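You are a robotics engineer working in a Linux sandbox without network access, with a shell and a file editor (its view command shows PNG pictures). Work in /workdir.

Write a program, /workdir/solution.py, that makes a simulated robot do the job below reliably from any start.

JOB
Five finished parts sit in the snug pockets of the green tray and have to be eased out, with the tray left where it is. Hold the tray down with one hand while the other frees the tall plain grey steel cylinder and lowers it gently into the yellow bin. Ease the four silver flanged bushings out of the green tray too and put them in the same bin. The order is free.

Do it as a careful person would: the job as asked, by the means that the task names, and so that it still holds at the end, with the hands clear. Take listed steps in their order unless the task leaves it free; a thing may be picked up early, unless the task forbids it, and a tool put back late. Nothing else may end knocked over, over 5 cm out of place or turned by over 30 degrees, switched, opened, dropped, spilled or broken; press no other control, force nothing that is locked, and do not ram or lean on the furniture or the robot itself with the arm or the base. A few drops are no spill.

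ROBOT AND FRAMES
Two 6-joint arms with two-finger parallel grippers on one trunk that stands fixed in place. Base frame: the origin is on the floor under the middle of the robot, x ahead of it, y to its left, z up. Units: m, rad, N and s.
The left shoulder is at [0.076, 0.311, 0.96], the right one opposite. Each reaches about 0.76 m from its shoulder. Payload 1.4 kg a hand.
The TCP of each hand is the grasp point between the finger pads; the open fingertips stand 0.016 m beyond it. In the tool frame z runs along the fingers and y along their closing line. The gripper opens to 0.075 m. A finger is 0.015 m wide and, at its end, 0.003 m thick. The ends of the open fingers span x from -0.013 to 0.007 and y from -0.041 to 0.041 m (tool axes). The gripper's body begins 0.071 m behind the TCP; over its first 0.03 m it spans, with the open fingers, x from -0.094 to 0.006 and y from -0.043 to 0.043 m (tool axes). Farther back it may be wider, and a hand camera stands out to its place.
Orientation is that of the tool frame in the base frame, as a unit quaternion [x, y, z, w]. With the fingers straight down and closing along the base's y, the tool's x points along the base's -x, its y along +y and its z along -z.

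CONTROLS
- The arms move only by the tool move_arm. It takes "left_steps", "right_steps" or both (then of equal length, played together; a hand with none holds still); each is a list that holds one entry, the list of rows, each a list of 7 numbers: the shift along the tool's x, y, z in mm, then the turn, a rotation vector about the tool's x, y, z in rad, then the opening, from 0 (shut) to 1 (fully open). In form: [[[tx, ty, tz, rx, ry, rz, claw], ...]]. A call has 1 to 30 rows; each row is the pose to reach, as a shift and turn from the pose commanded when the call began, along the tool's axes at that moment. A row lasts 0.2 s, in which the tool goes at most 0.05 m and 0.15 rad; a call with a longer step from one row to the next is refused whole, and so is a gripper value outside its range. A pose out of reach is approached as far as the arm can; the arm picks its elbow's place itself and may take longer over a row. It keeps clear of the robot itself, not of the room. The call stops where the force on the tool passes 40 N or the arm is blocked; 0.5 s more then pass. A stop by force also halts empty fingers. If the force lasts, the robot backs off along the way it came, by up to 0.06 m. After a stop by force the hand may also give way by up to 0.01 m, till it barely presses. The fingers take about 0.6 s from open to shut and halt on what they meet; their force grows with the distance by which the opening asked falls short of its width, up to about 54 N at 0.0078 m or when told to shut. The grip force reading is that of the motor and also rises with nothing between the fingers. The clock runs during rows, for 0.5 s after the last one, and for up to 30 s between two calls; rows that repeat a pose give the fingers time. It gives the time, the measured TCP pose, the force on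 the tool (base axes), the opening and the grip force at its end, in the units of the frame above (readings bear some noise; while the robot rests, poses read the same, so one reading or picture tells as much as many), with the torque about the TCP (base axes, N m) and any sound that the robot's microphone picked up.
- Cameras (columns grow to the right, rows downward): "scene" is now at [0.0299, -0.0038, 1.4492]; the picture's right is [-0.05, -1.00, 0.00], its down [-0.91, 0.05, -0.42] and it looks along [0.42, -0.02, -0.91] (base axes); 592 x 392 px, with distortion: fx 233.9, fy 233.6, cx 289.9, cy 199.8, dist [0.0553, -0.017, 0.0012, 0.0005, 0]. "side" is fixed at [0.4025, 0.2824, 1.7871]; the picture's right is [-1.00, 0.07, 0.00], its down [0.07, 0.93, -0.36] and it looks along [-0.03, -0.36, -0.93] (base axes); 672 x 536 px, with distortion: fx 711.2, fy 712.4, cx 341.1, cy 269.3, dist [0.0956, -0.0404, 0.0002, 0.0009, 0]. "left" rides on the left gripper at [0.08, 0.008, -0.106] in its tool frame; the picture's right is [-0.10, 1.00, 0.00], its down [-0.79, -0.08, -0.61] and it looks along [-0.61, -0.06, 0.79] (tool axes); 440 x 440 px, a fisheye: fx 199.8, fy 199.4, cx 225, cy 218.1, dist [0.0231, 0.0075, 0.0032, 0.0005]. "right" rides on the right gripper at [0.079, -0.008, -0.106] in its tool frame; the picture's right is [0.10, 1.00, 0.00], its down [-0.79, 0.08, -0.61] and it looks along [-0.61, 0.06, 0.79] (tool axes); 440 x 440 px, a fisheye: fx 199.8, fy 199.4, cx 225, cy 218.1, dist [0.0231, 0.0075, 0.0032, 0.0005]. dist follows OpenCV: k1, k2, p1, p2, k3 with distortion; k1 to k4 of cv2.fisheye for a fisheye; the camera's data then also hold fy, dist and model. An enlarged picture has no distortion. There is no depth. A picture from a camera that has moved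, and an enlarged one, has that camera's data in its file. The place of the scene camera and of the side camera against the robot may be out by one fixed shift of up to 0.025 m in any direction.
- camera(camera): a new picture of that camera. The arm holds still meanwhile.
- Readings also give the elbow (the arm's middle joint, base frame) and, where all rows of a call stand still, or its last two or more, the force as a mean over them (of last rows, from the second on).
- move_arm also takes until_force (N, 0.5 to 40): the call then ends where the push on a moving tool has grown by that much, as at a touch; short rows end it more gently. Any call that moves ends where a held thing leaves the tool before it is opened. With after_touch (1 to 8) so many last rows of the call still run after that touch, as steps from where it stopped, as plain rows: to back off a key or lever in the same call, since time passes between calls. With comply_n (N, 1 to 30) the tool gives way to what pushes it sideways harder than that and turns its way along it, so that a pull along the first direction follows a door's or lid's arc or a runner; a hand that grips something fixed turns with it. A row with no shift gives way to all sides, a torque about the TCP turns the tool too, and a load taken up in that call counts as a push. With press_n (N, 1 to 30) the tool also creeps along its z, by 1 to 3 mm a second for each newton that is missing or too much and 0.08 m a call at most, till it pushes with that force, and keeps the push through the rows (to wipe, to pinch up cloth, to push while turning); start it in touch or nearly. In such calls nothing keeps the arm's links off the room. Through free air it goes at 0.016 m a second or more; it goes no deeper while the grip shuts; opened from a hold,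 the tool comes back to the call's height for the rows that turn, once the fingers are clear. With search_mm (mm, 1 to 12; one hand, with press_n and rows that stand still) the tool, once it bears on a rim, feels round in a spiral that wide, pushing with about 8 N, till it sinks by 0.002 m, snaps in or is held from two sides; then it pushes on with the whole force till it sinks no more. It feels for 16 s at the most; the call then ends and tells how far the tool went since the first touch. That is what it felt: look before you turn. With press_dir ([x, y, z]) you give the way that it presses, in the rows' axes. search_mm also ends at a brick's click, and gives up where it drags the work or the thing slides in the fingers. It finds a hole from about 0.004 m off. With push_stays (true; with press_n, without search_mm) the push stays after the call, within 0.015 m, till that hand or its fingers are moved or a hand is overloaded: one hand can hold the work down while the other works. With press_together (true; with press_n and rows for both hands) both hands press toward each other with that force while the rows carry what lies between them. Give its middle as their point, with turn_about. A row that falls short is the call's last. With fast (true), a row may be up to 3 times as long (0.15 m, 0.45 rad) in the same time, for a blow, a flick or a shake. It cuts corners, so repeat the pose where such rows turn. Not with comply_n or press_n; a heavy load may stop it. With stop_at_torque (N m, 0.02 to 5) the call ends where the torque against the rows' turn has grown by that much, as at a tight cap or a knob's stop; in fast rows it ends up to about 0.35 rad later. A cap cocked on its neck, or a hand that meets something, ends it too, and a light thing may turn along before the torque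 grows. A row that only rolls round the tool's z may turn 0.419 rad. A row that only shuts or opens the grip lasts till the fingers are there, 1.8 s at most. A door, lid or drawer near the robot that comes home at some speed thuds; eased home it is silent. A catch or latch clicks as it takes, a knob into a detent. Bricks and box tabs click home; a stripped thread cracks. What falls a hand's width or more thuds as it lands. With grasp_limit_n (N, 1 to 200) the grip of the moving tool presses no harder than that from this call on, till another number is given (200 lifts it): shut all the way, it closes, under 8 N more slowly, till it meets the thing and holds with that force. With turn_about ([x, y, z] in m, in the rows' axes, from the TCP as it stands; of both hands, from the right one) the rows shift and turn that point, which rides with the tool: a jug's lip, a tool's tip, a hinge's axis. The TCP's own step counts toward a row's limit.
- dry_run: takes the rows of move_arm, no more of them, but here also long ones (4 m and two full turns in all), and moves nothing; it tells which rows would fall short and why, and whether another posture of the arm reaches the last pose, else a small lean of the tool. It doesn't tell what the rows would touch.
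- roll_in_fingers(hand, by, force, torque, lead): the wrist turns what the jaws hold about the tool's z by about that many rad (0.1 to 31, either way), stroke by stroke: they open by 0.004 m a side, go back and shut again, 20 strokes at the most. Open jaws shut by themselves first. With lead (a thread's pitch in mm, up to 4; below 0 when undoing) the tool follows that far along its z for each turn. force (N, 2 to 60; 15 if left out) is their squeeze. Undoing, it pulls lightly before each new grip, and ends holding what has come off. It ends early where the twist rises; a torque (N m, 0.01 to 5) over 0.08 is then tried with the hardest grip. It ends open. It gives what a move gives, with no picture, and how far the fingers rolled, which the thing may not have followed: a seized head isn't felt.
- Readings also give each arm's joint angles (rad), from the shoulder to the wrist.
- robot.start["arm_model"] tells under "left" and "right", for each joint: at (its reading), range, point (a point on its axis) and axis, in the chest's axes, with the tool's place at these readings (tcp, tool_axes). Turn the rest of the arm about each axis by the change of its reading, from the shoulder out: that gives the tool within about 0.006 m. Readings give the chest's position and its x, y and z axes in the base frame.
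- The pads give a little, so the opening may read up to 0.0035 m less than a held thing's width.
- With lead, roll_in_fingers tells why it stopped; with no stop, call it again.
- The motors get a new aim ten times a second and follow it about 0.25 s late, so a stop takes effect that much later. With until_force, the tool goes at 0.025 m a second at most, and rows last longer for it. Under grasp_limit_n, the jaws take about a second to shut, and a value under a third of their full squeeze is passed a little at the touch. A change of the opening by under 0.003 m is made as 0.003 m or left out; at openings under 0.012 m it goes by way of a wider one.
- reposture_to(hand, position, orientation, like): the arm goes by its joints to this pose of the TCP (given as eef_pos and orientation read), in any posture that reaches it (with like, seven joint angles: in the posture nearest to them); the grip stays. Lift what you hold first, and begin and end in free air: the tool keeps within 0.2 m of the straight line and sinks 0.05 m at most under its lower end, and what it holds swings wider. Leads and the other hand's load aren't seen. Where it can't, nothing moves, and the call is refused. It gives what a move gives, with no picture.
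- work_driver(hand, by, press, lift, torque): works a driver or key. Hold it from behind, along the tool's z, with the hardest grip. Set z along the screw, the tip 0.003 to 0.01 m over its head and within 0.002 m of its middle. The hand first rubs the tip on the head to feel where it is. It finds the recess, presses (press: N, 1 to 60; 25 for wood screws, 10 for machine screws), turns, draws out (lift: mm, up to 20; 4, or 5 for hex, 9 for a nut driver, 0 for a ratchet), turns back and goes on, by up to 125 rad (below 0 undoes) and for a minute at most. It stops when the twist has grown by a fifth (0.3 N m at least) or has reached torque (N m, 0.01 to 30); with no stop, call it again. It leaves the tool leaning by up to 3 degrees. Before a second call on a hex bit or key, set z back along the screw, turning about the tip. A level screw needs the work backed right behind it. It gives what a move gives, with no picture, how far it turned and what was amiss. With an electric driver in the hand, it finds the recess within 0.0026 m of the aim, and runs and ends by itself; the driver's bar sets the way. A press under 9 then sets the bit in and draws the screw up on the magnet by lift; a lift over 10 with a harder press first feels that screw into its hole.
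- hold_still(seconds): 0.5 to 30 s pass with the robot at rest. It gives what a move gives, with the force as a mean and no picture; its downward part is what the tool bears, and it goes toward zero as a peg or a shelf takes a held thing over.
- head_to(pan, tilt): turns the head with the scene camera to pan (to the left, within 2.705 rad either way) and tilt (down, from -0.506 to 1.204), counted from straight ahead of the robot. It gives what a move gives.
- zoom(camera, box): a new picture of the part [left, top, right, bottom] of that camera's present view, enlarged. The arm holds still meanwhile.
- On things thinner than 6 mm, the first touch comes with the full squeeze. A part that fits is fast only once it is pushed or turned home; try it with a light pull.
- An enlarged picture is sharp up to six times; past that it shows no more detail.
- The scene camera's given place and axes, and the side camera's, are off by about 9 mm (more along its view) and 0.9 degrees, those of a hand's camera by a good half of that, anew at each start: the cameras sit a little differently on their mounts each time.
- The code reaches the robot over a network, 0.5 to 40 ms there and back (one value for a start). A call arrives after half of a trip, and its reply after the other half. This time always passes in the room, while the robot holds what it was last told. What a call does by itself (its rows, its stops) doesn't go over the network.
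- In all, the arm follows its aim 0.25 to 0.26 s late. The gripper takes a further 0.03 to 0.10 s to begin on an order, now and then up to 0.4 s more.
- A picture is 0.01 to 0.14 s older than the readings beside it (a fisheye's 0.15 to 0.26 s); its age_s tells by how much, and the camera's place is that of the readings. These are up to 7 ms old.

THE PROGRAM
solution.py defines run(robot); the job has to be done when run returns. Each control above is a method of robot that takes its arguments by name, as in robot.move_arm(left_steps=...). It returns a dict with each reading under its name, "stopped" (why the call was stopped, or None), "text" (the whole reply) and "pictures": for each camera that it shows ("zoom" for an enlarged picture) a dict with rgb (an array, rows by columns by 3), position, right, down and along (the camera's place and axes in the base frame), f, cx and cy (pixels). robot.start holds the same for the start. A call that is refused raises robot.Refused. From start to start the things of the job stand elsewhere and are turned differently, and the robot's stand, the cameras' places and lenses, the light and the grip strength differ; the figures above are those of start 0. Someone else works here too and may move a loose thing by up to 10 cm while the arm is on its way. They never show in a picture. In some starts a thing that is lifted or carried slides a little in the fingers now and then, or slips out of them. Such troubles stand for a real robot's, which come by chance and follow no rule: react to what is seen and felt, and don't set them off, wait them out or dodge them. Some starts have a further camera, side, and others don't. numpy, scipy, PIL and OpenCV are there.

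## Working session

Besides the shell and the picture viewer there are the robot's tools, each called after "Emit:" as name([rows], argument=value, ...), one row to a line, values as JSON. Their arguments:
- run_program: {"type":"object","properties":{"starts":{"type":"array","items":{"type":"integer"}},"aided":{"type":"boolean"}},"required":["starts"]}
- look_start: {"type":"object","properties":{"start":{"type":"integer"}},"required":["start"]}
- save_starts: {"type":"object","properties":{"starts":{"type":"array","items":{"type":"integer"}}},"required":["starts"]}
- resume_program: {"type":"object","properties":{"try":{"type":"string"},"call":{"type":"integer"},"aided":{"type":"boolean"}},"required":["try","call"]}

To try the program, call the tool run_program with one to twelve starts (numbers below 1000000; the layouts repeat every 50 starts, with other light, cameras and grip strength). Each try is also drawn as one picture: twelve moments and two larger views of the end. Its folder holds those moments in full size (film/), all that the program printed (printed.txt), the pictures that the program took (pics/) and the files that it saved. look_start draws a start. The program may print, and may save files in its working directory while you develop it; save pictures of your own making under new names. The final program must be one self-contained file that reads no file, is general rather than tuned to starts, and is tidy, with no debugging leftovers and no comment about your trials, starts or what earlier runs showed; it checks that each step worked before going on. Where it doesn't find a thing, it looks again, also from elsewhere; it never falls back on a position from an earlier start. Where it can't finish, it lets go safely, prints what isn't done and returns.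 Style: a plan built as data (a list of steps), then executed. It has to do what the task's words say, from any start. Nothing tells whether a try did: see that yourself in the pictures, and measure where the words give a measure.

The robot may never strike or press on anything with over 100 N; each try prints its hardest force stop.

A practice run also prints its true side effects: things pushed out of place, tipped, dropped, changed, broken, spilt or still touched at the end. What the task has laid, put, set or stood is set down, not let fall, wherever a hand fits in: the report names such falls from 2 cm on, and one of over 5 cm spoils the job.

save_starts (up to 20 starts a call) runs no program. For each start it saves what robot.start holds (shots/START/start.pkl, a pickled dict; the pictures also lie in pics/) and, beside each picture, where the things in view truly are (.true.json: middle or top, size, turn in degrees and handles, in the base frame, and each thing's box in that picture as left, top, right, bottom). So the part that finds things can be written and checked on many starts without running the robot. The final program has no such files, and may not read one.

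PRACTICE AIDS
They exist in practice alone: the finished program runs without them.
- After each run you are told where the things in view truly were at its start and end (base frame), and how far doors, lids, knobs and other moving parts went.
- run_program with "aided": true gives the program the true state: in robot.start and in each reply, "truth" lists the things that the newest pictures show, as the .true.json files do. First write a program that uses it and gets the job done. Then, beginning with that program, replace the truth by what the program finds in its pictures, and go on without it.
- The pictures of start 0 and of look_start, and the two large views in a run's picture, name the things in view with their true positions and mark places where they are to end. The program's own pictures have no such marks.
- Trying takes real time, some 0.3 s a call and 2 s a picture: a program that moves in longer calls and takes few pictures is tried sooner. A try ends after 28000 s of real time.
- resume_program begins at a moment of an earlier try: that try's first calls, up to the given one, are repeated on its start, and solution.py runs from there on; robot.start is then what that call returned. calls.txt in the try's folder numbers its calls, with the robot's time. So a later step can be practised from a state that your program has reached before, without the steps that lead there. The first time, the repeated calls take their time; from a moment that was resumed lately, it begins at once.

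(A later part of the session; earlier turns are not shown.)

Emit:
run_program(starts=[417,419,420,421,423,424,425,426,429,430,433,484])

```text
start 417: the program ran to its end; ended at 453 s after 230 calls; force stops 0; side effects: none; picture: runs/060_start417/film.png
truly, at the start (base frame, m): pocket tray middle [0.52, 0.0, 0.723], turned -90.0 degrees; steel blank middle [0.495, -0.076, 0.749], turned -90.0 degrees; parts bin middle [0.462, -0.439, 0.777], turned -90.0 degrees; flanged bushing middle [0.495, 0.025, 0.732], turned -90.0 degrees; flanged bushing middle [0.545, 0.025, 0.732], turned -90.0 degrees; flanged bushing middle [0.545, -0.025, 0.732], turned -90.0 degrees; flanged bushing middle [0.545, 0.076, 0.732], turned -90.0 degrees
truly, at the end (base frame, m): pocket tray middle [0.519, 0.001, 0.723], turned -90.0 degrees; steel blank middle [0.426, -0.399, 0.749], turned -127.0 degrees; parts bin middle [0.462, -0.439, 0.777], turned -90.0 degrees; flanged bushing middle [0.478, -0.439, 0.732], turned -137.0 degrees; flanged bushing middle [0.385, -0.441, 0.732], turned -134.0 degrees; flanged bushing middle [0.52, -0.4, 0.732], turned 152.0 degrees; flanged bushing middle [0.529, -0.46, 0.732], turned -138.0 degrees
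truly, parts that move: bench scale tare button slides from 0 (shut) to 2 (open) mm: -0 at the start, -0 to -0 on the way, -0 at the end; gauge lifting lever turns from 0 (shut) to 60 (open) degrees: 0 at the start, 0 to 0 on the way, 0 at the end; gauge power button slides from 0 (shut) to 3 (open) mm: -0 at the start, -0 to -0 on the way, -0 at the end; gauge plunger slides from 0 (shut) to 21 (open) mm: -0 at the start, -0 to -0 on the way, -0 at the end
All five parts are in the bin.

start 419: the program ran to its end; ended at 549 s after 273 calls; force stops 0; side effects: none; picture: runs/060_start419/film.png
truly, at the start (base frame, m): pocket tray middle [0.57, 0.048, 0.723], turned -90.0 degrees; steel blank middle [0.545, -0.028, 0.749], turned -90.0 degrees; parts bin middle [0.537, -0.205, 0.777], turned -10.0 degrees; flanged bushing middle [0.545, 0.073, 0.732], turned -90.0 degrees; flanged bushing middle [0.595, 0.073, 0.732], turned -90.0 degrees; flanged bushing middle [0.595, 0.023, 0.732], turned -90.0 degrees; flanged bushing middle [0.595, 0.124, 0.732], turned -90.0 degrees
truly, at the end (base frame, m): pocket tray middle [0.569, 0.048, 0.723], turned -90.0 degrees; steel blank middle [0.54, -0.211, 0.749], turned -10.0 degrees; parts bin middle [0.527, -0.284, 0.777], turned -10.0 degrees; flanged bushing middle [0.512, -0.283, 0.732], turned -109.0 degrees; flanged bushing middle [0.512, -0.366, 0.732], turned 151.0 degrees; flanged bushing middle [0.553, -0.258, 0.732], turned -50.0 degrees; flanged bushing middle [0.545, -0.318, 0.732], turned -62.0 degrees
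truly, parts that move: bench scale tare button slides from 0 (shut) to 2 (open) mm: -0 at the start, -0 to -0 on the way, -0 at the end; gauge lifting lever turns from 0 (shut) to 60 (open) degrees: 0 at the start, 0 to 0 on the way, 0 at the end; gauge plunger slides from 0 (shut) to 21 (open) mm: -0 at the start, -0 to -0 on the way, -0 at the end; gauge power button slides from 0 (shut) to 3 (open) mm: -0 at the start, -0 to -0 on the way, -0 at the end
put part 1 of 5 into the bin: the bin has been moved
put part 4 of 5 into the bin: the flanged bushing slipped out of the right hand
All five parts are in the bin.

start 420: the program ran to its end; ended at 447 s after 211 calls; force stops 0; side effects: none; picture: runs/060_start420/film.png
truly, at the start (base frame, m): pocket tray middle [0.486, 0.08, 0.723], turned -90.0 degrees; steel blank middle [0.461, 0.004, 0.749], turned -90.0 degrees; parts bin middle [0.453, -0.302, 0.777], turned -31.0 degrees; flanged bushing middle [0.461, 0.105, 0.732], turned -90.0 degrees; flanged bushing middle [0.511, 0.105, 0.732], turned -90.0 degrees; flanged bushing middle [0.511, 0.055, 0.732], turned -90.0 degrees; flanged bushing middle [0.511, 0.156, 0.732], turned -90.0 degrees; bench scale tare button middle [0.639, -0.365, 0.734], slid to -0.0 (shut 0.0, open 0.002); bench scale middle [0.725, -0.31, 0.724], turned -90.0 degrees
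truly, at the end (base frame, m): pocket tray middle [0.484, 0.082, 0.723], turned -89.0 degrees; steel blank middle [0.443, -0.244, 0.749], turned -79.0 degrees; parts bin middle [0.453, -0.302, 0.777], turned -31.0 degrees; flanged bushing middle [0.42, -0.357, 0.732], turned -77.0 degrees; flanged bushing middle [0.478, -0.301, 0.732], turned -84.0 degrees; flanged bushing middle [0.476, -0.35, 0.732], turned -148.0 degrees; flanged bushing middle [0.426, -0.308, 0.732], turned -76.0 degrees
truly, parts that move: bench scale tare button slides from 0 (shut) to 2 (open) mm: -0 at the start, -0 to -0 on the way, -0 at the end; gauge lifting lever turns from 0 (shut) to 60 (open) degrees: 0 at the start, 0 to 0 on the way, 0 at the end; gauge plunger slides from 0 (shut) to 21 (open) mm: -0 at the start, -0 to -0 on the way, -0 at the end; gauge power button slides from 0 (shut) to 3 (open) mm: -0 at the start, -0 to -0 on the way, -0 at the end
All five parts are in the bin.

start 421: the program ran to its end; ended at 595 s after 292 calls; force stops 0; side effects: none; picture: runs/060_start421/film.png
truly, at the start (base frame, m): pocket tray middle [0.52, 0.142, 0.723], turned -90.0 degrees; steel blank middle [0.495, 0.066, 0.749], turned -90.0 degrees; parts bin middle [0.494, -0.094, 0.777], turned -69.0 degrees; flanged bushing middle [0.495, 0.167, 0.732], turned -90.0 degrees; flanged bushing middle [0.545, 0.167, 0.732], turned -90.0 degrees; flanged bushing middle [0.545, 0.117, 0.732], turned -90.0 degrees; flanged bushing middle [0.545, 0.218, 0.732], turned -90.0 degrees; bench scale tare button middle [0.639, -0.365, 0.734], slid to -0.0 (shut 0.0, open 0.002); bench scale middle [0.725, -0.31, 0.724], turned -90.0 degrees
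truly, at the end (base frame, m): pocket tray middle [0.518, 0.141, 0.723], turned -90.0 degrees; steel blank middle [0.538, -0.077, 0.749], turned -89.0 degrees; parts bin middle [0.494, -0.094, 0.777], turned -69.0 degrees; flanged bushing middle [0.493, -0.095, 0.732], turned -116.0 degrees; flanged bushing middle [0.478, -0.145, 0.732], turned -49.0 degrees; flanged bushing middle [0.446, -0.094, 0.732], turned -111.0 degrees; flanged bushing middle [0.423, -0.14, 0.732], turned -114.0 degrees
truly, parts that move: bench scale tare button slides from 0 (shut) to 2 (open) mm: -0 at the start, -0 to -0 on the way, -0 at the end; gauge lifting lever turns from 0 (shut) to 60 (open) degrees: 0 at the start, 0 to 0 on the way, 0 at the end; gauge power button slides from 0 (shut) to 3 (open) mm: -0 at the start, -0 to -0 on the way, -0 at the end; gauge plunger slides from 0 (shut) to 21 (open) mm: -0 at the start, -0 to -0 on the way, -0 at the end
put part 4 of 5 into the bin: the flanged bushing slipped out of the right hand
All five parts are in the bin.

start 423: the program ran to its end; ended at 1221 s after 457 calls; force stops 0; side effects: none; picture: runs/060_start423/film.png
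truly, at the start (base frame, m): pocket tray middle [0.52, 0.206, 0.723], turned -90.0 degrees; steel blank middle [0.495, 0.13, 0.749], turned -90.0 degrees; parts bin middle [0.477, -0.003, 0.777], turned -97.0 degrees; flanged bushing middle [0.495, 0.231, 0.732], turned -90.0 degrees; flanged bushing middle [0.545, 0.231, 0.732], turned -90.0 degrees; flanged bushing middle [0.545, 0.181, 0.732], turned -90.0 degrees; flanged bushing middle [0.545, 0.282, 0.732], turned -90.0 degrees; bench scale tare button middle [0.639, -0.315, 0.734], slid to -0.0 (shut 0.0, open 0.002); bench scale middle [0.725, -0.26, 0.724], turned -90.0 degrees
truly, at the end (base frame, m): pocket tray middle [0.512, 0.21, 0.723], turned -98.0 degrees; steel blank middle [0.483, 0.128, 0.749], turned -115.0 degrees; parts bin middle [0.477, -0.003, 0.777], turned -97.0 degrees; flanged bushing middle [0.51, 0.032, 0.732], turned 100.0 degrees; flanged bushing middle [0.412, -0.016, 0.732], turned -32.0 degrees; flanged bushing middle [0.448, 0.04, 0.732], turned 128.0 degrees; flanged bushing middle [0.472, -0.023, 0.732], turned -56.0 degrees
truly, parts that move: bench scale tare button slides from 0 (shut) to 2 (open) mm: -0 at the start, -0 to -0 on the way, -0 at the end; gauge lifting lever turns from 0 (shut) to 60 (open) degrees: 0 at the start, 0 to 0 on the way, 0 at the end; gauge power button slides from 0 (shut) to 3 (open) mm: -0 at the start, -0 to -0 on the way, -0 at the end; gauge plunger slides from 0 (shut) to 21 (open) mm: -0 at the start, -0 to -0 on the way, -0 at the end
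put part 1 of 5 into the bin: the steel cylinder slipped out of the left hand
put part 1 of 5 into the bin: the tray has been moved
put part 5 of 5 into the bin: no hand can take a part on toward the bin
put part 5 of 5 into the bin: no hand can take a part on toward the bin
put part 5 of 5 into the bin: no hand can take a part on toward the bin
put part 5 of 5 into the bin: no hand can take a part on toward the bin
put part 5 of 5 into the bin: no hand can take a part on toward the bin
put part 5 of 5 into the bin: no hand can take a part on toward the bin
put part 5 of 5 into the bin: no hand can take a part on toward the bin
put part 5 of 5 into the bin: no hand can take a part on toward the bin
Not done: put part 5 of 5 into the bin
Not in the bin: 1 x steel cylinder

start 424: the program ran to its end; ended at 443 s after 219 calls; force stops 0; side effects: none; picture: runs/060_start424/film.png
truly, at the start (base frame, m): pocket tray middle [0.47, 0.011, 0.723], turned -90.0 degrees; steel blank middle [0.445, -0.065, 0.749], turned -90.0 degrees; parts bin middle [0.414, -0.368, 0.777], turned 140.0 degrees; flanged bushing middle [0.445, 0.036, 0.732], turned -90.0 degrees; flanged bushing middle [0.495, 0.036, 0.732], turned -90.0 degrees; flanged bushing middle [0.495, -0.014, 0.732], turned -90.0 degrees; flanged bushing middle [0.495, 0.087, 0.732], turned -90.0 degrees; bench scale tare button middle [0.589, -0.365, 0.734], slid to -0.0 (shut 0.0, open 0.002); reject tray middle [0.607, 0.351, 0.735], turned -90.0 degrees
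truly, at the end (base frame, m): pocket tray middle [0.471, 0.012, 0.723], turned -90.0 degrees; steel blank middle [0.376, -0.352, 0.749], turned -97.0 degrees; parts bin middle [0.414, -0.368, 0.777], turned 140.0 degrees; flanged bushing middle [0.44, -0.336, 0.732], turned -78.0 degrees; flanged bushing middle [0.368, -0.423, 0.732], turned -91.0 degrees; flanged bushing middle [0.503, -0.331, 0.732], turned -158.0 degrees; flanged bushing middle [0.455, -0.292, 0.732], turned -80.0 degrees
truly, parts that move: bench scale tare button slides from 0 (shut) to 2 (open) mm: -0 at the start, -0 to -0 on the way, -0 at the end; gauge lifting lever turns from 0 (shut) to 60 (open) degrees: 0 at the start, 0 to 0 on the way, 0 at the end; gauge power button slides from 0 (shut) to 3 (open) mm: -0 at the start, -0 to -0 on the way, -0 at the end; gauge plunger slides from 0 (shut) to 21 (open) mm: -0 at the start, -0 to -0 on the way, -0 at the end
All five parts are in the bin.

start 425: the program ran to its end; ended at 487 s after 240 calls; force stops 0; side effects: none; picture: runs/060_start425/film.png
truly, at the start (base frame, m): pocket tray middle [0.42, 0.08, 0.723], turned -90.0 degrees; steel blank middle [0.395, 0.004, 0.749], turned -90.0 degrees; parts bin middle [0.416, -0.205, 0.777], turned 172.0 degrees; flanged bushing middle [0.395, 0.105, 0.732], turned -90.0 degrees; flanged bushing middle [0.445, 0.105, 0.732], turned -90.0 degrees; flanged bushing middle [0.445, 0.055, 0.732], turned -90.0 degrees; flanged bushing middle [0.445, 0.156, 0.732], turned -90.0 degrees; bench scale tare button middle [0.589, -0.365, 0.734], slid to -0.0 (shut 0.0, open 0.002); bench scale middle [0.675, -0.31, 0.724], turned -90.0 degrees; marker pen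 middle [0.7, -0.06, 0.724], turned -82.0 degrees; gauge lifting lever middle [0.835, -0.343, 0.9], turned to 0.0 degrees (shut 0.0, open 60.0); hex key middle [0.76, -0.08, 0.717], turned -102.0 degrees
truly, at the end (base frame, m): pocket tray middle [0.42, 0.081, 0.723], turned -90.0 degrees; steel blank middle [0.376, -0.211, 0.749], turned -101.0 degrees; parts bin middle [0.416, -0.205, 0.777], turned 172.0 degrees; flanged bushing middle [0.442, -0.175, 0.732], turned -133.0 degrees; flanged bushing middle [0.405, -0.277, 0.732], turned -55.0 degrees; flanged bushing middle [0.385, -0.148, 0.732], turned -131.0 degrees; flanged bushing middle [0.429, -0.123, 0.732], turned -48.0 degrees
truly, parts that move: bench scale tare button slides from 0 (shut) to 2 (open) mm: -0 at the start, -0 to -0 on the way, -0 at the end; gauge lifting lever turns from 0 (shut) to 60 (open) degrees: 0 at the start, 0 to 0 on the way, 0 at the end; gauge power button slides from 0 (shut) to 3 (open) mm: -0 at the start, -0 to -0 on the way, -0 at the end; gauge plunger slides from 0 (shut) to 21 (open) mm: -0 at the start, -0 to -0 on the way, -0 at the end
All five parts are in the bin.

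start 426: the program ran to its end; ended at 644 s after 302 calls; force stops 0; side effects: none; picture: runs/060_start426/film.png
truly, at the start (base frame, m): pocket tray middle [0.52, 0.117, 0.723], turned -90.0 degrees; steel blank middle [0.495, 0.041, 0.749], turned -90.0 degrees; parts bin middle [0.446, -0.15, 0.777], turned 21.0 degrees; flanged bushing middle [0.495, 0.142, 0.732], turned -90.0 degrees; flanged bushing middle [0.545, 0.142, 0.732], turned -90.0 degrees; flanged bushing middle [0.545, 0.092, 0.732], turned -90.0 degrees; flanged bushing middle [0.545, 0.193, 0.732], turned -90.0 degrees; bench scale tare button middle [0.639, -0.365, 0.734], slid to -0.0 (shut 0.0, open 0.002); bench scale middle [0.725, -0.31, 0.724], turned -90.0 degrees
truly, at the end (base frame, m): pocket tray middle [0.518, 0.116, 0.723], turned -90.0 degrees; steel blank middle [0.424, -0.076, 0.749], turned 55.0 degrees; parts bin middle [0.446, -0.15, 0.777], turned 21.0 degrees; flanged bushing middle [0.497, -0.221, 0.732], turned -90.0 degrees; flanged bushing middle [0.46, -0.11, 0.732], turned -39.0 degrees; flanged bushing middle [0.429, -0.194, 0.732], turned -14.0 degrees; flanged bushing middle [0.497, -0.166, 0.732], turned -41.0 degrees
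truly, parts that move: bench scale tare button slides from 0 (shut) to 2 (open) mm: -0 at the start, -0 to -0 on the way, -0 at the end; gauge lifting lever turns from 0 (shut) to 60 (open) degrees: 0 at the start, 0 to 0 on the way, 0 at the end; gauge power button slides from 0 (shut) to 3 (open) mm: -0 at the start, -0 to -0 on the way, -0 at the end; gauge plunger slides from 0 (shut) to 21 (open) mm: -0 at the start, -0 to -0 on the way, -0 at the end
put part 2 of 5 into the bin: the flanged bushing slipped out of the right hand
put part 4 of 5 into the bin: the right hand has met something on its way down
put part 4 of 5 into the bin: the right hand has met something on its way down
All five parts are in the bin.

start 429: the program ran to its end; ended at 656 s after 311 calls; force stops 0; side effects: none; picture: runs/060_start429/film.png
truly, at the start (base frame, m): pocket tray middle [0.411, 0.13, 0.723], turned -90.0 degrees; steel blank middle [0.386, 0.054, 0.749], turned -90.0 degrees; parts bin middle [0.406, -0.124, 0.777], turned 99.0 degrees; flanged bushing middle [0.386, 0.155, 0.732], turned -90.0 degrees; flanged bushing middle [0.436, 0.155, 0.732], turned -90.0 degrees; flanged bushing middle [0.436, 0.105, 0.732], turned -90.0 degrees; flanged bushing middle [0.436, 0.206, 0.732], turned -90.0 degrees; bench scale tare button middle [0.589, -0.315, 0.734], slid to -0.0 (shut 0.0, open 0.002); bench scale middle [0.675, -0.26, 0.724], turned -90.0 degrees; gauge lifting lever middle [0.835, -0.293, 0.9], turned to 0.0 degrees (shut 0.0, open 60.0); marker pen middle [0.691, -0.01, 0.724], turned -82.0 degrees
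truly, at the end (base frame, m): pocket tray middle [0.408, 0.127, 0.723], turned -90.0 degrees; steel blank middle [0.406, -0.163, 0.749], turned 20.0 degrees; parts bin middle [0.406, -0.124, 0.777], turned 99.0 degrees; flanged bushing middle [0.391, -0.111, 0.732], turned -112.0 degrees; flanged bushing middle [0.46, -0.097, 0.732], turned -74.0 degrees; flanged bushing middle [0.496, -0.128, 0.732], turned -129.0 degrees; flanged bushing middle [0.337, -0.155, 0.732], turned -105.0 degrees
truly, parts that move: bench scale tare button slides from 0 (shut) to 2 (open) mm: -0 at the start, -0 to -0 on the way, -0 at the end; gauge lifting lever turns from 0 (shut) to 60 (open) degrees: 0 at the start, 0 to 0 on the way, 0 at the end; gauge plunger slides from 0 (shut) to 21 (open) mm: -0 at the start, -0 to -0 on the way, -0 at the end; gauge power button slides from 0 (shut) to 3 (open) mm: -0 at the start, -0 to -0 on the way, -0 at the end
put part 4 of 5 into the bin: the flanged bushing slipped out of the left hand
All five parts are in the bin.

start 430: the program ran to its end; ended at 521 s after 255 calls; force stops 0; side effects: none; picture: runs/060_start430/film.png
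truly, at the start (base frame, m): pocket tray middle [0.52, 0.181, 0.723], turned -90.0 degrees; steel blank middle [0.495, 0.105, 0.749], turned -90.0 degrees; parts bin middle [0.46, -0.164, 0.777], turned -101.0 degrees; flanged bushing middle [0.495, 0.206, 0.732], turned -90.0 degrees; flanged bushing middle [0.545, 0.206, 0.732], turned -90.0 degrees; flanged bushing middle [0.545, 0.156, 0.732], turned -90.0 degrees; flanged bushing middle [0.545, 0.257, 0.732], turned -90.0 degrees; bench scale tare button middle [0.639, -0.365, 0.734], slid to -0.0 (shut 0.0, open 0.002); bench scale middle [0.725, -0.31, 0.724], turned -90.0 degrees
truly, at the end (base frame, m): pocket tray middle [0.521, 0.183, 0.723], turned -90.0 degrees; steel blank middle [0.518, -0.175, 0.749], turned -180.0 degrees; parts bin middle [0.46, -0.164, 0.777], turned -101.0 degrees; flanged bushing middle [0.391, -0.171, 0.732], turned -114.0 degrees; flanged bushing middle [0.434, -0.198, 0.732], turned -54.0 degrees; flanged bushing middle [0.425, -0.115, 0.732], turned -157.0 degrees; flanged bushing middle [0.461, -0.146, 0.732], turned -68.0 degrees
truly, parts that move: bench scale tare button slides from 0 (shut) to 2 (open) mm: -0 at the start, -0 to -0 on the way, -0 at the end; gauge lifting lever turns from 0 (shut) to 60 (open) degrees: 0 at the start, 0 to 0 on the way, 0 at the end; gauge plunger slides from 0 (shut) to 21 (open) mm: -0 at the start, -0 to -0 on the way, -0 at the end; gauge power button slides from 0 (shut) to 3 (open) mm: -0 at the start, -0 to -0 on the way, -0 at the end
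All five parts are in the bin.

start 433: the program ran to its end; ended at 886 s after 418 calls; force stops 0; side effects: none; picture: runs/060_start433/film.png
truly, at the start (base frame, m): pocket tray middle [0.52, 0.079, 0.723], turned -90.0 degrees; steel blank middle [0.495, 0.003, 0.749], turned -90.0 degrees; parts bin middle [0.438, -0.132, 0.777], turned -97.0 degrees; flanged bushing middle [0.495, 0.104, 0.732], turned -90.0 degrees; flanged bushing middle [0.545, 0.104, 0.732], turned -90.0 degrees; flanged bushing middle [0.545, 0.054, 0.732], turned -90.0 degrees; flanged bushing middle [0.545, 0.155, 0.732], turned -90.0 degrees; bench scale tare button middle [0.639, -0.315, 0.734], slid to -0.0 (shut 0.0, open 0.002); bench scale middle [0.725, -0.26, 0.724], turned -90.0 degrees
truly, at the end (base frame, m): pocket tray middle [0.518, 0.079, 0.723], turned -90.0 degrees; steel blank middle [0.463, -0.154, 0.749], turned -16.0 degrees; parts bin middle [0.438, -0.132, 0.777], turned -97.0 degrees; flanged bushing middle [0.398, -0.086, 0.732], turned -88.0 degrees; flanged bushing middle [0.438, -0.109, 0.732], turned -155.0 degrees; flanged bushing middle [0.352, -0.121, 0.732], turned -121.0 degrees; flanged bushing middle [0.403, -0.147, 0.732], turned -73.0 degrees
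truly, parts that move: bench scale tare button slides from 0 (shut) to 2 (open) mm: -0 at the start, -0 to -0 on the way, -0 at the end; gauge lifting lever turns from 0 (shut) to 60 (open) degrees: 0 at the start, 0 to 0 on the way, 0 at the end; gauge power button slides from 0 (shut) to 3 (open) mm: -0 at the start, -0 to -0 on the way, -0 at the end; gauge plunger slides from 0 (shut) to 21 (open) mm: -0 at the start, -0 to -0 on the way, -0 at the end
put part 2 of 5 into the bin: the flanged bushing slipped out of the right hand
put part 3 of 5 into the bin: the flanged bushing slipped out of the left hand
put part 4 of 5 into the bin: the bin has been moved
put part 4 of 5 into the bin: the flanged bushing slipped out of the right hand
put part 4 of 5 into the bin: the bin has been moved
All five parts are in the bin.

start 484: the program ran to its end; ended at 833 s after 373 calls; force stops 0; side effects: none; picture: runs/060_start484/film.png
truly, at the start (base frame, m): pocket tray middle [0.252, 0.413, 0.723], turned -45.0 degrees; steel blank middle [0.287, 0.342, 0.749], turned -45.0 degrees; parts bin middle [0.487, 0.066, 0.777], turned -158.0 degrees; flanged bushing middle [0.216, 0.413, 0.732], turned -45.0 degrees; flanged bushing middle [0.252, 0.449, 0.732], turned -45.0 degrees; flanged bushing middle [0.287, 0.413, 0.732], turned -45.0 degrees; flanged bushing middle [0.216, 0.484, 0.732], turned -45.0 degrees
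truly, at the end (base frame, m): pocket tray middle [0.25, 0.408, 0.723], turned -46.0 degrees; steel blank middle [0.479, 0.154, 0.749], turned -56.0 degrees; parts bin middle [0.487, 0.066, 0.777], turned -158.0 degrees; flanged bushing middle [0.469, -0.004, 0.732], turned 45.0 degrees; flanged bushing middle [0.439, 0.085, 0.732], turned 31.0 degrees; flanged bushing middle [0.491, 0.053, 0.732], turned -171.0 degrees; flanged bushing middle [0.493, 0.106, 0.732], turned -104.0 degrees
truly, parts that move: bench scale tare button slides from 0 (shut) to 2 (open) mm: -0 at the start, -0 to -0 on the way, -0 at the end; gauge lifting lever turns from 0 (shut) to 60 (open) degrees: 0 at the start, 0 to 0 on the way, 0 at the end; gauge power button slides from 0 (shut) to 3 (open) mm: -0 at the start, -0 to -0 on the way, -0 at the end; gauge plunger slides from 0 (shut) to 21 (open) mm: -0 at the start, -0 to -0 on the way, -0 at the end
put part 1 of 5 into the bin: the steel cylinder slipped out of the right hand
put part 1 of 5 into the bin: the right arm stopped short: stopped in row 23 (right hand): the arm was blocked; the commanded pose is now the measured one
put part 4 of 5 into the bin: the flanged bushing slipped out of the left hand
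All five parts are in the bin.
```

```bash
cd /workdir; cmp solution.py dev/final_056.py && echo same; wc solution.py; ls runs | tail -15; cat runs/060_start423/printed.txt
```

```text
same
 1857 11530 95762 solution.py
057_start411
058_start411
059_start411
060_start417
060_start419
060_start420
060_start421
060_start423
060_start424
060_start425
060_start426
060_start429
060_start430
060_start433
060_start484
put part 1 of 5 into the bin: the steel cylinder slipped out of the left hand
put part 1 of 5 into the bin: the tray has been moved
put part 5 of 5 into the bin: no hand can take a part on toward the bin
put part 5 of 5 into the bin: no hand can take a part on toward the bin
put part 5 of 5 into the bin: no hand can take a part on toward the bin
put part 5 of 5 into the bin: no hand can take a part on toward the bin
put part 5 of 5 into the bin: no hand can take a part on toward the bin
put part 5 of 5 into the bin: no hand can take a part on toward the bin
put part 5 of 5 into the bin: no hand can take a part on toward the bin
put part 5 of 5 into the bin: no hand can take a part on toward the bin
Not done: put part 5 of 5 into the bin
Not in the bin: 1 x steel cylinder
```

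View /workdir/runs/060_start423/film.png

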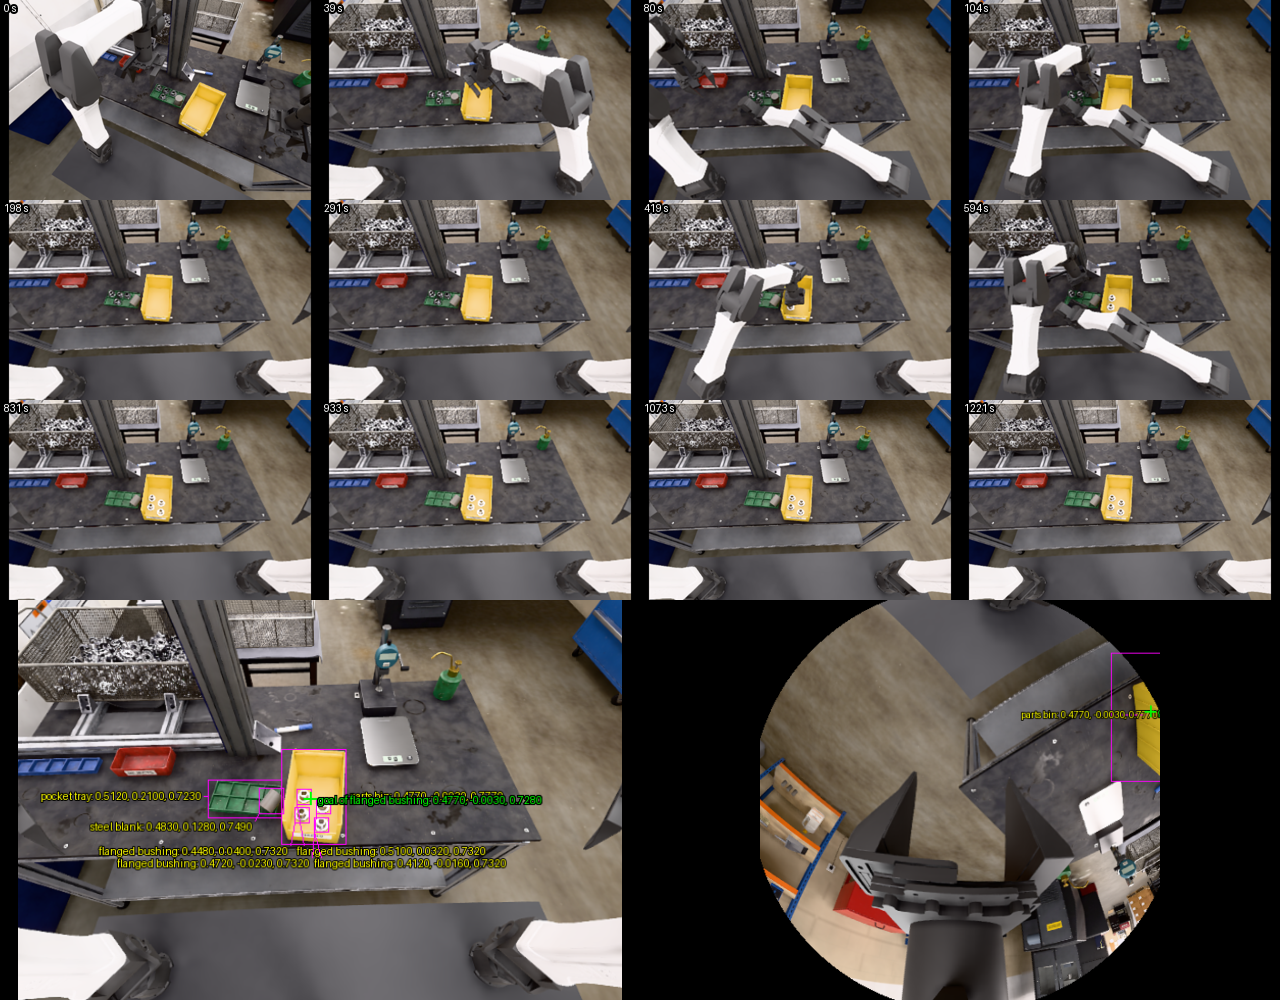

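```bash
cd /workdir; for s in 417 419 420 421 424 425 426 429 430 433 484; do echo "== $s"; cat runs/060_start$s/printed.txt; ls runs/060_start$s | tr '\n' ' '; echo; grep -n -i -E "left the|leaves|slip|thud|sound|knock|blocked" runs/060_start$s/calls.txt | cut -c1-220 | head -20; done; head -5 runs/060_start421/calls.txt | cut -c1-300
```

```text
== 417
All five parts are in the bin.
calls.txt film film.png pics printed.txt solution.py 
== 419
put part 1 of 5 into the bin: the bin has been moved
put part 4 of 5 into the bin: the flanged bushing slipped out of the right hand
All five parts are in the bin.
calls.txt film film.png pics printed.txt solution.py 
== 420
All five parts are in the bin.
calls.txt film film.png pics printed.txt solution.py 
== 421
put part 4 of 5 into the bin: the flanged bushing slipped out of the right hand
All five parts are in the bin.
calls.txt film film.png pics printed.txt solution.py 
== 424
All five parts are in the bin.
calls.txt film film.png pics printed.txt solution.py 
== 425
All five parts are in the bin.
calls.txt film film.png pics printed.txt solution.py 
== 426
put part 2 of 5 into the bin: the flanged bushing slipped out of the right hand
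put part 4 of 5 into the bin: the right hand has met something on its way down
put part 4 of 5 into the bin: the right hand has met something on its way down
All five parts are in the bin.
calls.txt film film.png pics printed.txt solution.py 
== 429
put part 4 of 5 into the bin: the flanged bushing slipped out of the left hand
All five parts are in the bin.
calls.txt film film.png pics printed.txt solution.py 
== 430
All five parts are in the bin.
calls.txt film film.png pics printed.txt solution.py 
== 433
put part 2 of 5 into the bin: the flanged bushing slipped out of the right hand
put part 3 of 5 into the bin: the flanged bushing slipped out of the left hand
put part 4 of 5 into the bin: the bin has been moved
put part 4 of 5 into the bin: the flanged bushing slipped out of the right hand
put part 4 of 5 into the bin: the bin has been moved
All five parts are in the bin.
calls.txt film film.png pics printed.txt solution.py 
== 484
put part 1 of 5 into the bin: the steel cylinder slipped out of the right hand
put part 1 of 5 into the bin: the right arm stopped short: stopped in row 23 (right hand): the arm was blocked; the commanded pose is now the measured one
put part 4 of 5 into the bin: the flanged bushing slipped out of the left hand
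All five parts are in the bin.
calls.txt film film.png pics printed.txt solution.py 
1 2.2 s move_arm
2 2.2 s zoom
3 3.8 s reposture_to
4 3.8 s zoom
5 6.7 s move_arm
```

```bash
cd /workdir; cat dev/pics.py; ls runs/060_start423/pics | tr '\n' ' '
```

```text
import sys
from PIL import Image, ImageDraw
names=sys.argv[1:]; S=440
W=Image.new('RGB',(4*S,S*((len(names)+3)//4)))
for i,n in enumerate(names):
    r,p=n.split(':'); im=Image.open(f'/workdir/runs/{r[:3]}_start{r[4:]}/pics/{p}.png').convert('RGB'); s=S/max(im.size); im=im.resize((int(im.width*s),int(im.height*s)))
    ImageDraw.Draw(im).text((4,4),n,fill=(255,0,255))
    W.paste(im,(i%4*S,i//4*S))
W.save('/workdir/view/a.png')
000_left.json 000_left.png 000_right.json 000_right.png 000_scene.json 000_scene.png 000_side.json 000_side.png 002_zoom.json 002_zoom.png 004_zoom.json 004_zoom.png 007_zoom.json 007_zoom.png 009_zoom.json 009_zoom.png 011_scene.json 011_scene.png 012_zoom.json 012_zoom.png 013_zoom.json 013_zoom.png 016_zoom.json 016_zoom.png 017_left.json 017_left.png 019_left.json 019_left.png 026_zoom.json 026_zoom.png 027_right.json 027_right.png 030_right.json 030_right.png 034_zoom.json 034_zoom.png 035_zoom.json 035_zoom.png 041_zoom.json 041_zoom.png 044_zoom.json 044_zoom.png 045_right.json 045_right.png 048_right.json 048_right.png 057_zoom.json 057_zoom.png 060_zoom.json 060_zoom.png 061_left.json 061_left.png 064_left.json 064_left.png 070_zoom.json 070_zoom.png 086_zoom.json 086_zoom.png 087_zoom.json 087_zoom.png 088_zoom.json 088_zoom.png 092_left.json 092_left.png 093_zoom.json 093_zoom.png 099_right.json 099_right.png 100_zoom.json 100_zoom.png 106_left.json 106_left.png 107_zoom.json 107_zoom.png 112_right.json 112_right.png 113_zoom.json 113_zoom.png 118_left.json 118_left.png 119_zoom.json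 119_zoom.png 124_right.json 124_right.png 125_zoom.json 125_zoom.png 128_zoom.json 128_zoom.png 134_zoom.json 134_zoom.png 136_zoom.json 136_zoom.png 137_right.json 137_right.png 141_right.json 141_right.png 148_zoom.json 148_zoom.png 150_zoom.json 150_zoom.png 151_left.json 151_left.png 155_left.json 155_left.png 159_zoom.json 159_zoom.png 171_zoom.json 171_zoom.png 172_left.json 172_left.png 175_left.json 175_left.png 177_left.json 177_left.png 188_zoom.json 188_zoom.png 194_zoom.json 194_zoom.png 196_zoom.json 196_zoom.png 197_right.json 197_right.png 200_right.json 200_right.png 206_zoom.json 206_zoom.png 207_left.json 207_left.png 210_left.json 210_left.png 215_zoom.json 215_zoom.png 227_zoom.json 227_zoom.png 228_left.json 228_left.png 231_left.json 231_left.png 233_left.json 233_left.png 242_zoom.json 242_zoom.png 248_zoom.json 248_zoom.png 250_zoom.json 250_zoom.png 251_right.json 251_right.png 254_right.json 254_right.png 261_zoom.json 261_zoom.png 262_left.json 262_left.png 265_left.json 265_left.png 270_zoom.json 270_zoom.png 280_zoom.json 280_zoom.png 281_left.json 281_left.png 284_left.json 284_left.png 287_left.json 287_left.png 298_zoom.json 298_zoom.png 303_zoom.json 303_zoom.png 305_zoom.json 305_zoom.png 306_right.json 306_right.png 310_right.json 310_right.png 315_zoom.json 315_zoom.png 316_left.json 316_left.png 319_left.json 319_left.png 323_zoom.json 323_zoom.png 333_zoom.json 333_zoom.png 334_left.json 334_left.png 337_left.json 337_left.png 339_left.json 339_left.png 350_zoom.json 350_zoom.png 353_zoom.json 353_zoom.png 354_zoom.json 354_zoom.png 357_left.json 357_left.png 358_zoom.json 358_zoom.png 363_right.json 363_right.png 364_zoom.json 364_zoom.png 368_zoom.json 368_zoom.png 369_zoom.json 369_zoom.png 370_zoom.json 370_zoom.png 372_left.json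 372_left.png 373_zoom.json 373_zoom.png 377_right.json 377_right.png 378_zoom.json 378_zoom.png 381_zoom.json 381_zoom.png 384_scene.json 384_scene.png 385_zoom.json 385_zoom.png 386_zoom.json 386_zoom.png 388_left.json 388_left.png 390_left.json 390_left.png 395_right.json 395_right.png 397_right.json 397_right.png 400_zoom.json 400_zoom.png 401_zoom.json 401_zoom.png 402_zoom.json 402_zoom.png 404_left.json 404_left.png 405_zoom.json 405_zoom.png 410_right.json 410_right.png 411_zoom.json 411_zoom.png 415_left.json 415_left.png 416_zoom.json 416_zoom.png 420_right.json 420_right.png 421_zoom.json 421_zoom.png 424_zoom.json 424_zoom.png 426_zoom.json 426_zoom.png 427_zoom.json 427_zoom.png 429_left.json 429_left.png 430_zoom.json 430_zoom.png 434_right.json 434_right.png 435_zoom.json 435_zoom.png 438_zoom.json 438_zoom.png 439_zoom.json 439_zoom.png 440_zoom.json 440_zoom.png 442_left.json 442_left.png 443_zoom.json 443_zoom.png 448_right.json 448_right.png 449_zoom.json 449_zoom.png 452_zoom.json 452_zoom.png 454_scene.json 454_scene.png 455_zoom.json 455_zoom.png 456_zoom.json 456_zoom.png 458_left.json 458_left.png 460_left.json 460_left.png 465_right.json 465_right.png 467_right.json 467_right.png 470_zoom.json 470_zoom.png 471_zoom.json 471_zoom.png 472_zoom.json 472_zoom.png 474_left.json 474_left.png 475_zoom.json 475_zoom.png 480_right.json 480_right.png 481_zoom.json 481_zoom.png 484_zoom.json 484_zoom.png 485_zoom.json 485_zoom.png 486_zoom.json 486_zoom.png 488_left.json 488_left.png 489_zoom.json 489_zoom.png 493_right.json 493_right.png 494_zoom.json 494_zoom.png 498_left.json 498_left.png 499_zoom.json 499_zoom.png 504_right.json 504_right.png 505_zoom.json 505_zoom.png 508_zoom.json 508_zoom.png 
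```

```bash
cd /workdir; for s in 419 421 426 429 433 484; do echo "== $s"; ls runs/060_start$s/pics | grep png | sed 's/.png//; s/_zoom/z/; s/_left/L/; s/_right/R/; s/_scene/S/; s/_side/D/' | tr '\n' ' '; echo; done; grep -n "slipped" solution.py
```

```text
== 419
000L 000R 000S 000D 002z 004z 007z 009z 011S 012z 013z 017z 018L 020L 027z 028R 031R 033z 034z 040z 041L 045L 054z 055R 057z 058R 061z 062R 064z 065R 066R 070R 077z 078R 082z 083R 087R 089R 103z 107z 109z 110R 111L 112R 115R 120z 121R 122L 126z 127R 130R 134R 144z 147z 149z 150R 153R 159z 163z 164R 167R 170R 182z 189z 190L 193L 200z 201R 204R 210z 214z 215R 218R 220R 234z 235z 240L 241z 247R 248z 253L 254z 258R 259z 261z 266z 267L 270L 278z 279R 282R 287z 291z 292R 295R 298R 
== 421
000L 000R 000S 000D 002z 004z 007z 009z 011S 012z 013z 016z 017L 019L 026z 027R 030R 033z 034z 038z 039L 043L 052z 055z 056R 059R 065z 069z 070R 074R 076R 089z 093z 095z 096R 100R 106z 110z 111R 115R 117R 127z 136z 137L 140L 147z 149z 150R 153R 159z 163z 164R 167R 169R 181z 183z 185z 186R 190R 209z 210z 213L 214z 220R 221z 224z 229z 231z 232R 236R 243z 244L 247L 253z 263z 264L 267L 269L 279z 284z 286z 287R 291R 297z 298L 301L 306z 316z 317L 321L 324L 
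== 426
000L 000R 000S 000D 002z 004z 007z 009z 011S 012z 013z 017z 018L 020L 027z 028R 031R 033z 034z 039z 040L 044L 054z 056z 057R 061R 067z 074z 075R 079R 082R 094z 099z 102z 103R 106R 113z 117z 118R 133z 135z 140L 141z 147R 148z 153L 154z 159R 160z 162z 168z 170z 171R 174R 182z 183L 186L 190z 200z 201L 204L 207L 219z 224z 225L 228L 235z 237z 238R 242R 248z 252z 253R 256R 260z 262z 263R 266R 271z 273z 274R 277R 279R 288z 296z 297L 300L 306z 308z 309R 312R 319z 322z 323R 326R 328R 
== 429
000L 000R 000S 000D 002z 004z 007z 009z 011S 012z 013z 016z 017L 019L 026z 027R 030R 032R 035R 037z 038z 042z 043L 047L 056z 059z 060R 063R 070z 074z 075R 079R 083R 095z 100z 103z 104R 107R 113z 117z 118R 121R 124R 135z 144z 146z 147R 150R 157z 158L 161L 167z 177z 178L 181L 184L 195z 201z 203z 204R 207R 213z 214L 217L 222z 234z 235z 239L 240z 245R 246z 249z 253z 254L 257L 265z 267z 268R 271R 276z 279z 280R 283R 285R 295z 303z 305z 306R 309R 316z 317R 318L 321L 325z 326R 335z 336L 339L 341L 
== 433
000L 000R 000S 000D 002z 004z 007z 009z 011S 012z 013z 016z 017L 019L 026z 027R 030R 032z 033z 039z 040L 043L 052z 055z 056R 059R 066z 070z 071R 075R 079R 091z 095z 097z 098R 102R 120z 121z 126z 128L 129z 137z 139R 140z 144z 149z 150L 153L 161z 163z 164R 167R 173z 177z 178R 181R 183R 193z 201z 203z 204R 208R 215z 216L 219L 236z 237z 241L 242z 247z 249R 250z 254z 258z 259L 262L 269z 270R 274R 279z 282z 283R 287R 290R 300z 303z 305z 307z 309z 310R 313R 317z 329z 331S 332z 333z 335L 337L 342R 344R 347z 348z 349z 352L 353z 358R 359z 363z 366z 367L 370L 379z 381z 382R 385R 390z 393z 394R 398R 401R 411z 419z 421z 422R 425R 432z 433L 436L 441z 450z 451L 454L 457L 
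== 484
000L 000R 000S 000D 002z 004z 007z 009z 011S 012z 013z 017z 018L 021L 028z 029R 032R 036z 037z 041z 042L 046L 058z 060z 061R 065R 088z 089z 094L 095z 103R 104z 108z 114z 115L 118L 129z 131z 132R 135R 145z 149z 150R 153R 156R 169z 178z 180z 181R 184R 191z 192L 195L 201z 211z 212L 216L 218L 229z 235z 237z 238R 241R 248z 249L 252L 258z 263z 264L 267L 269L 279z 282z 283L 286L 305z 306z 309L 310z 313z 318z 320z 321R 324R 333z 334L 337L 343z 353z 354L 357L 359L 368z 374z 376z 377R 380R 386z 387L 391L 395z 405z 406L 409L 411L 
1356:                          else f"the {part.kind.name} slipped out of the {hand} hand")
```

```bash
cd /workdir/dev; python pics.py 060_419:220_right 060_419:234_zoom 060_419:235_zoom 060_419:261_zoom 060_421:209_zoom 060_421:210_zoom 060_426:118_right 060_426:133_zoom 060_426:135_zoom 060_426:162_zoom 060_429:234_zoom 060_429:235_zoom; cp /workdir/view/a.png /workdir/view/slips_a.png; python pics.py 060_433:120_zoom 060_433:121_zoom 060_433:236_zoom 060_433:237_zoom 060_433:329_zoom 060_433:348_zoom 060_484:088_zoom 060_484:089_zoom 060_484:305_zoom 060_484:306_zoom 060_423:087_zoom 060_423:508_zoom; cp /workdir/view/a.png /workdir/view/slips_b.png
```

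```text
(no output)
```

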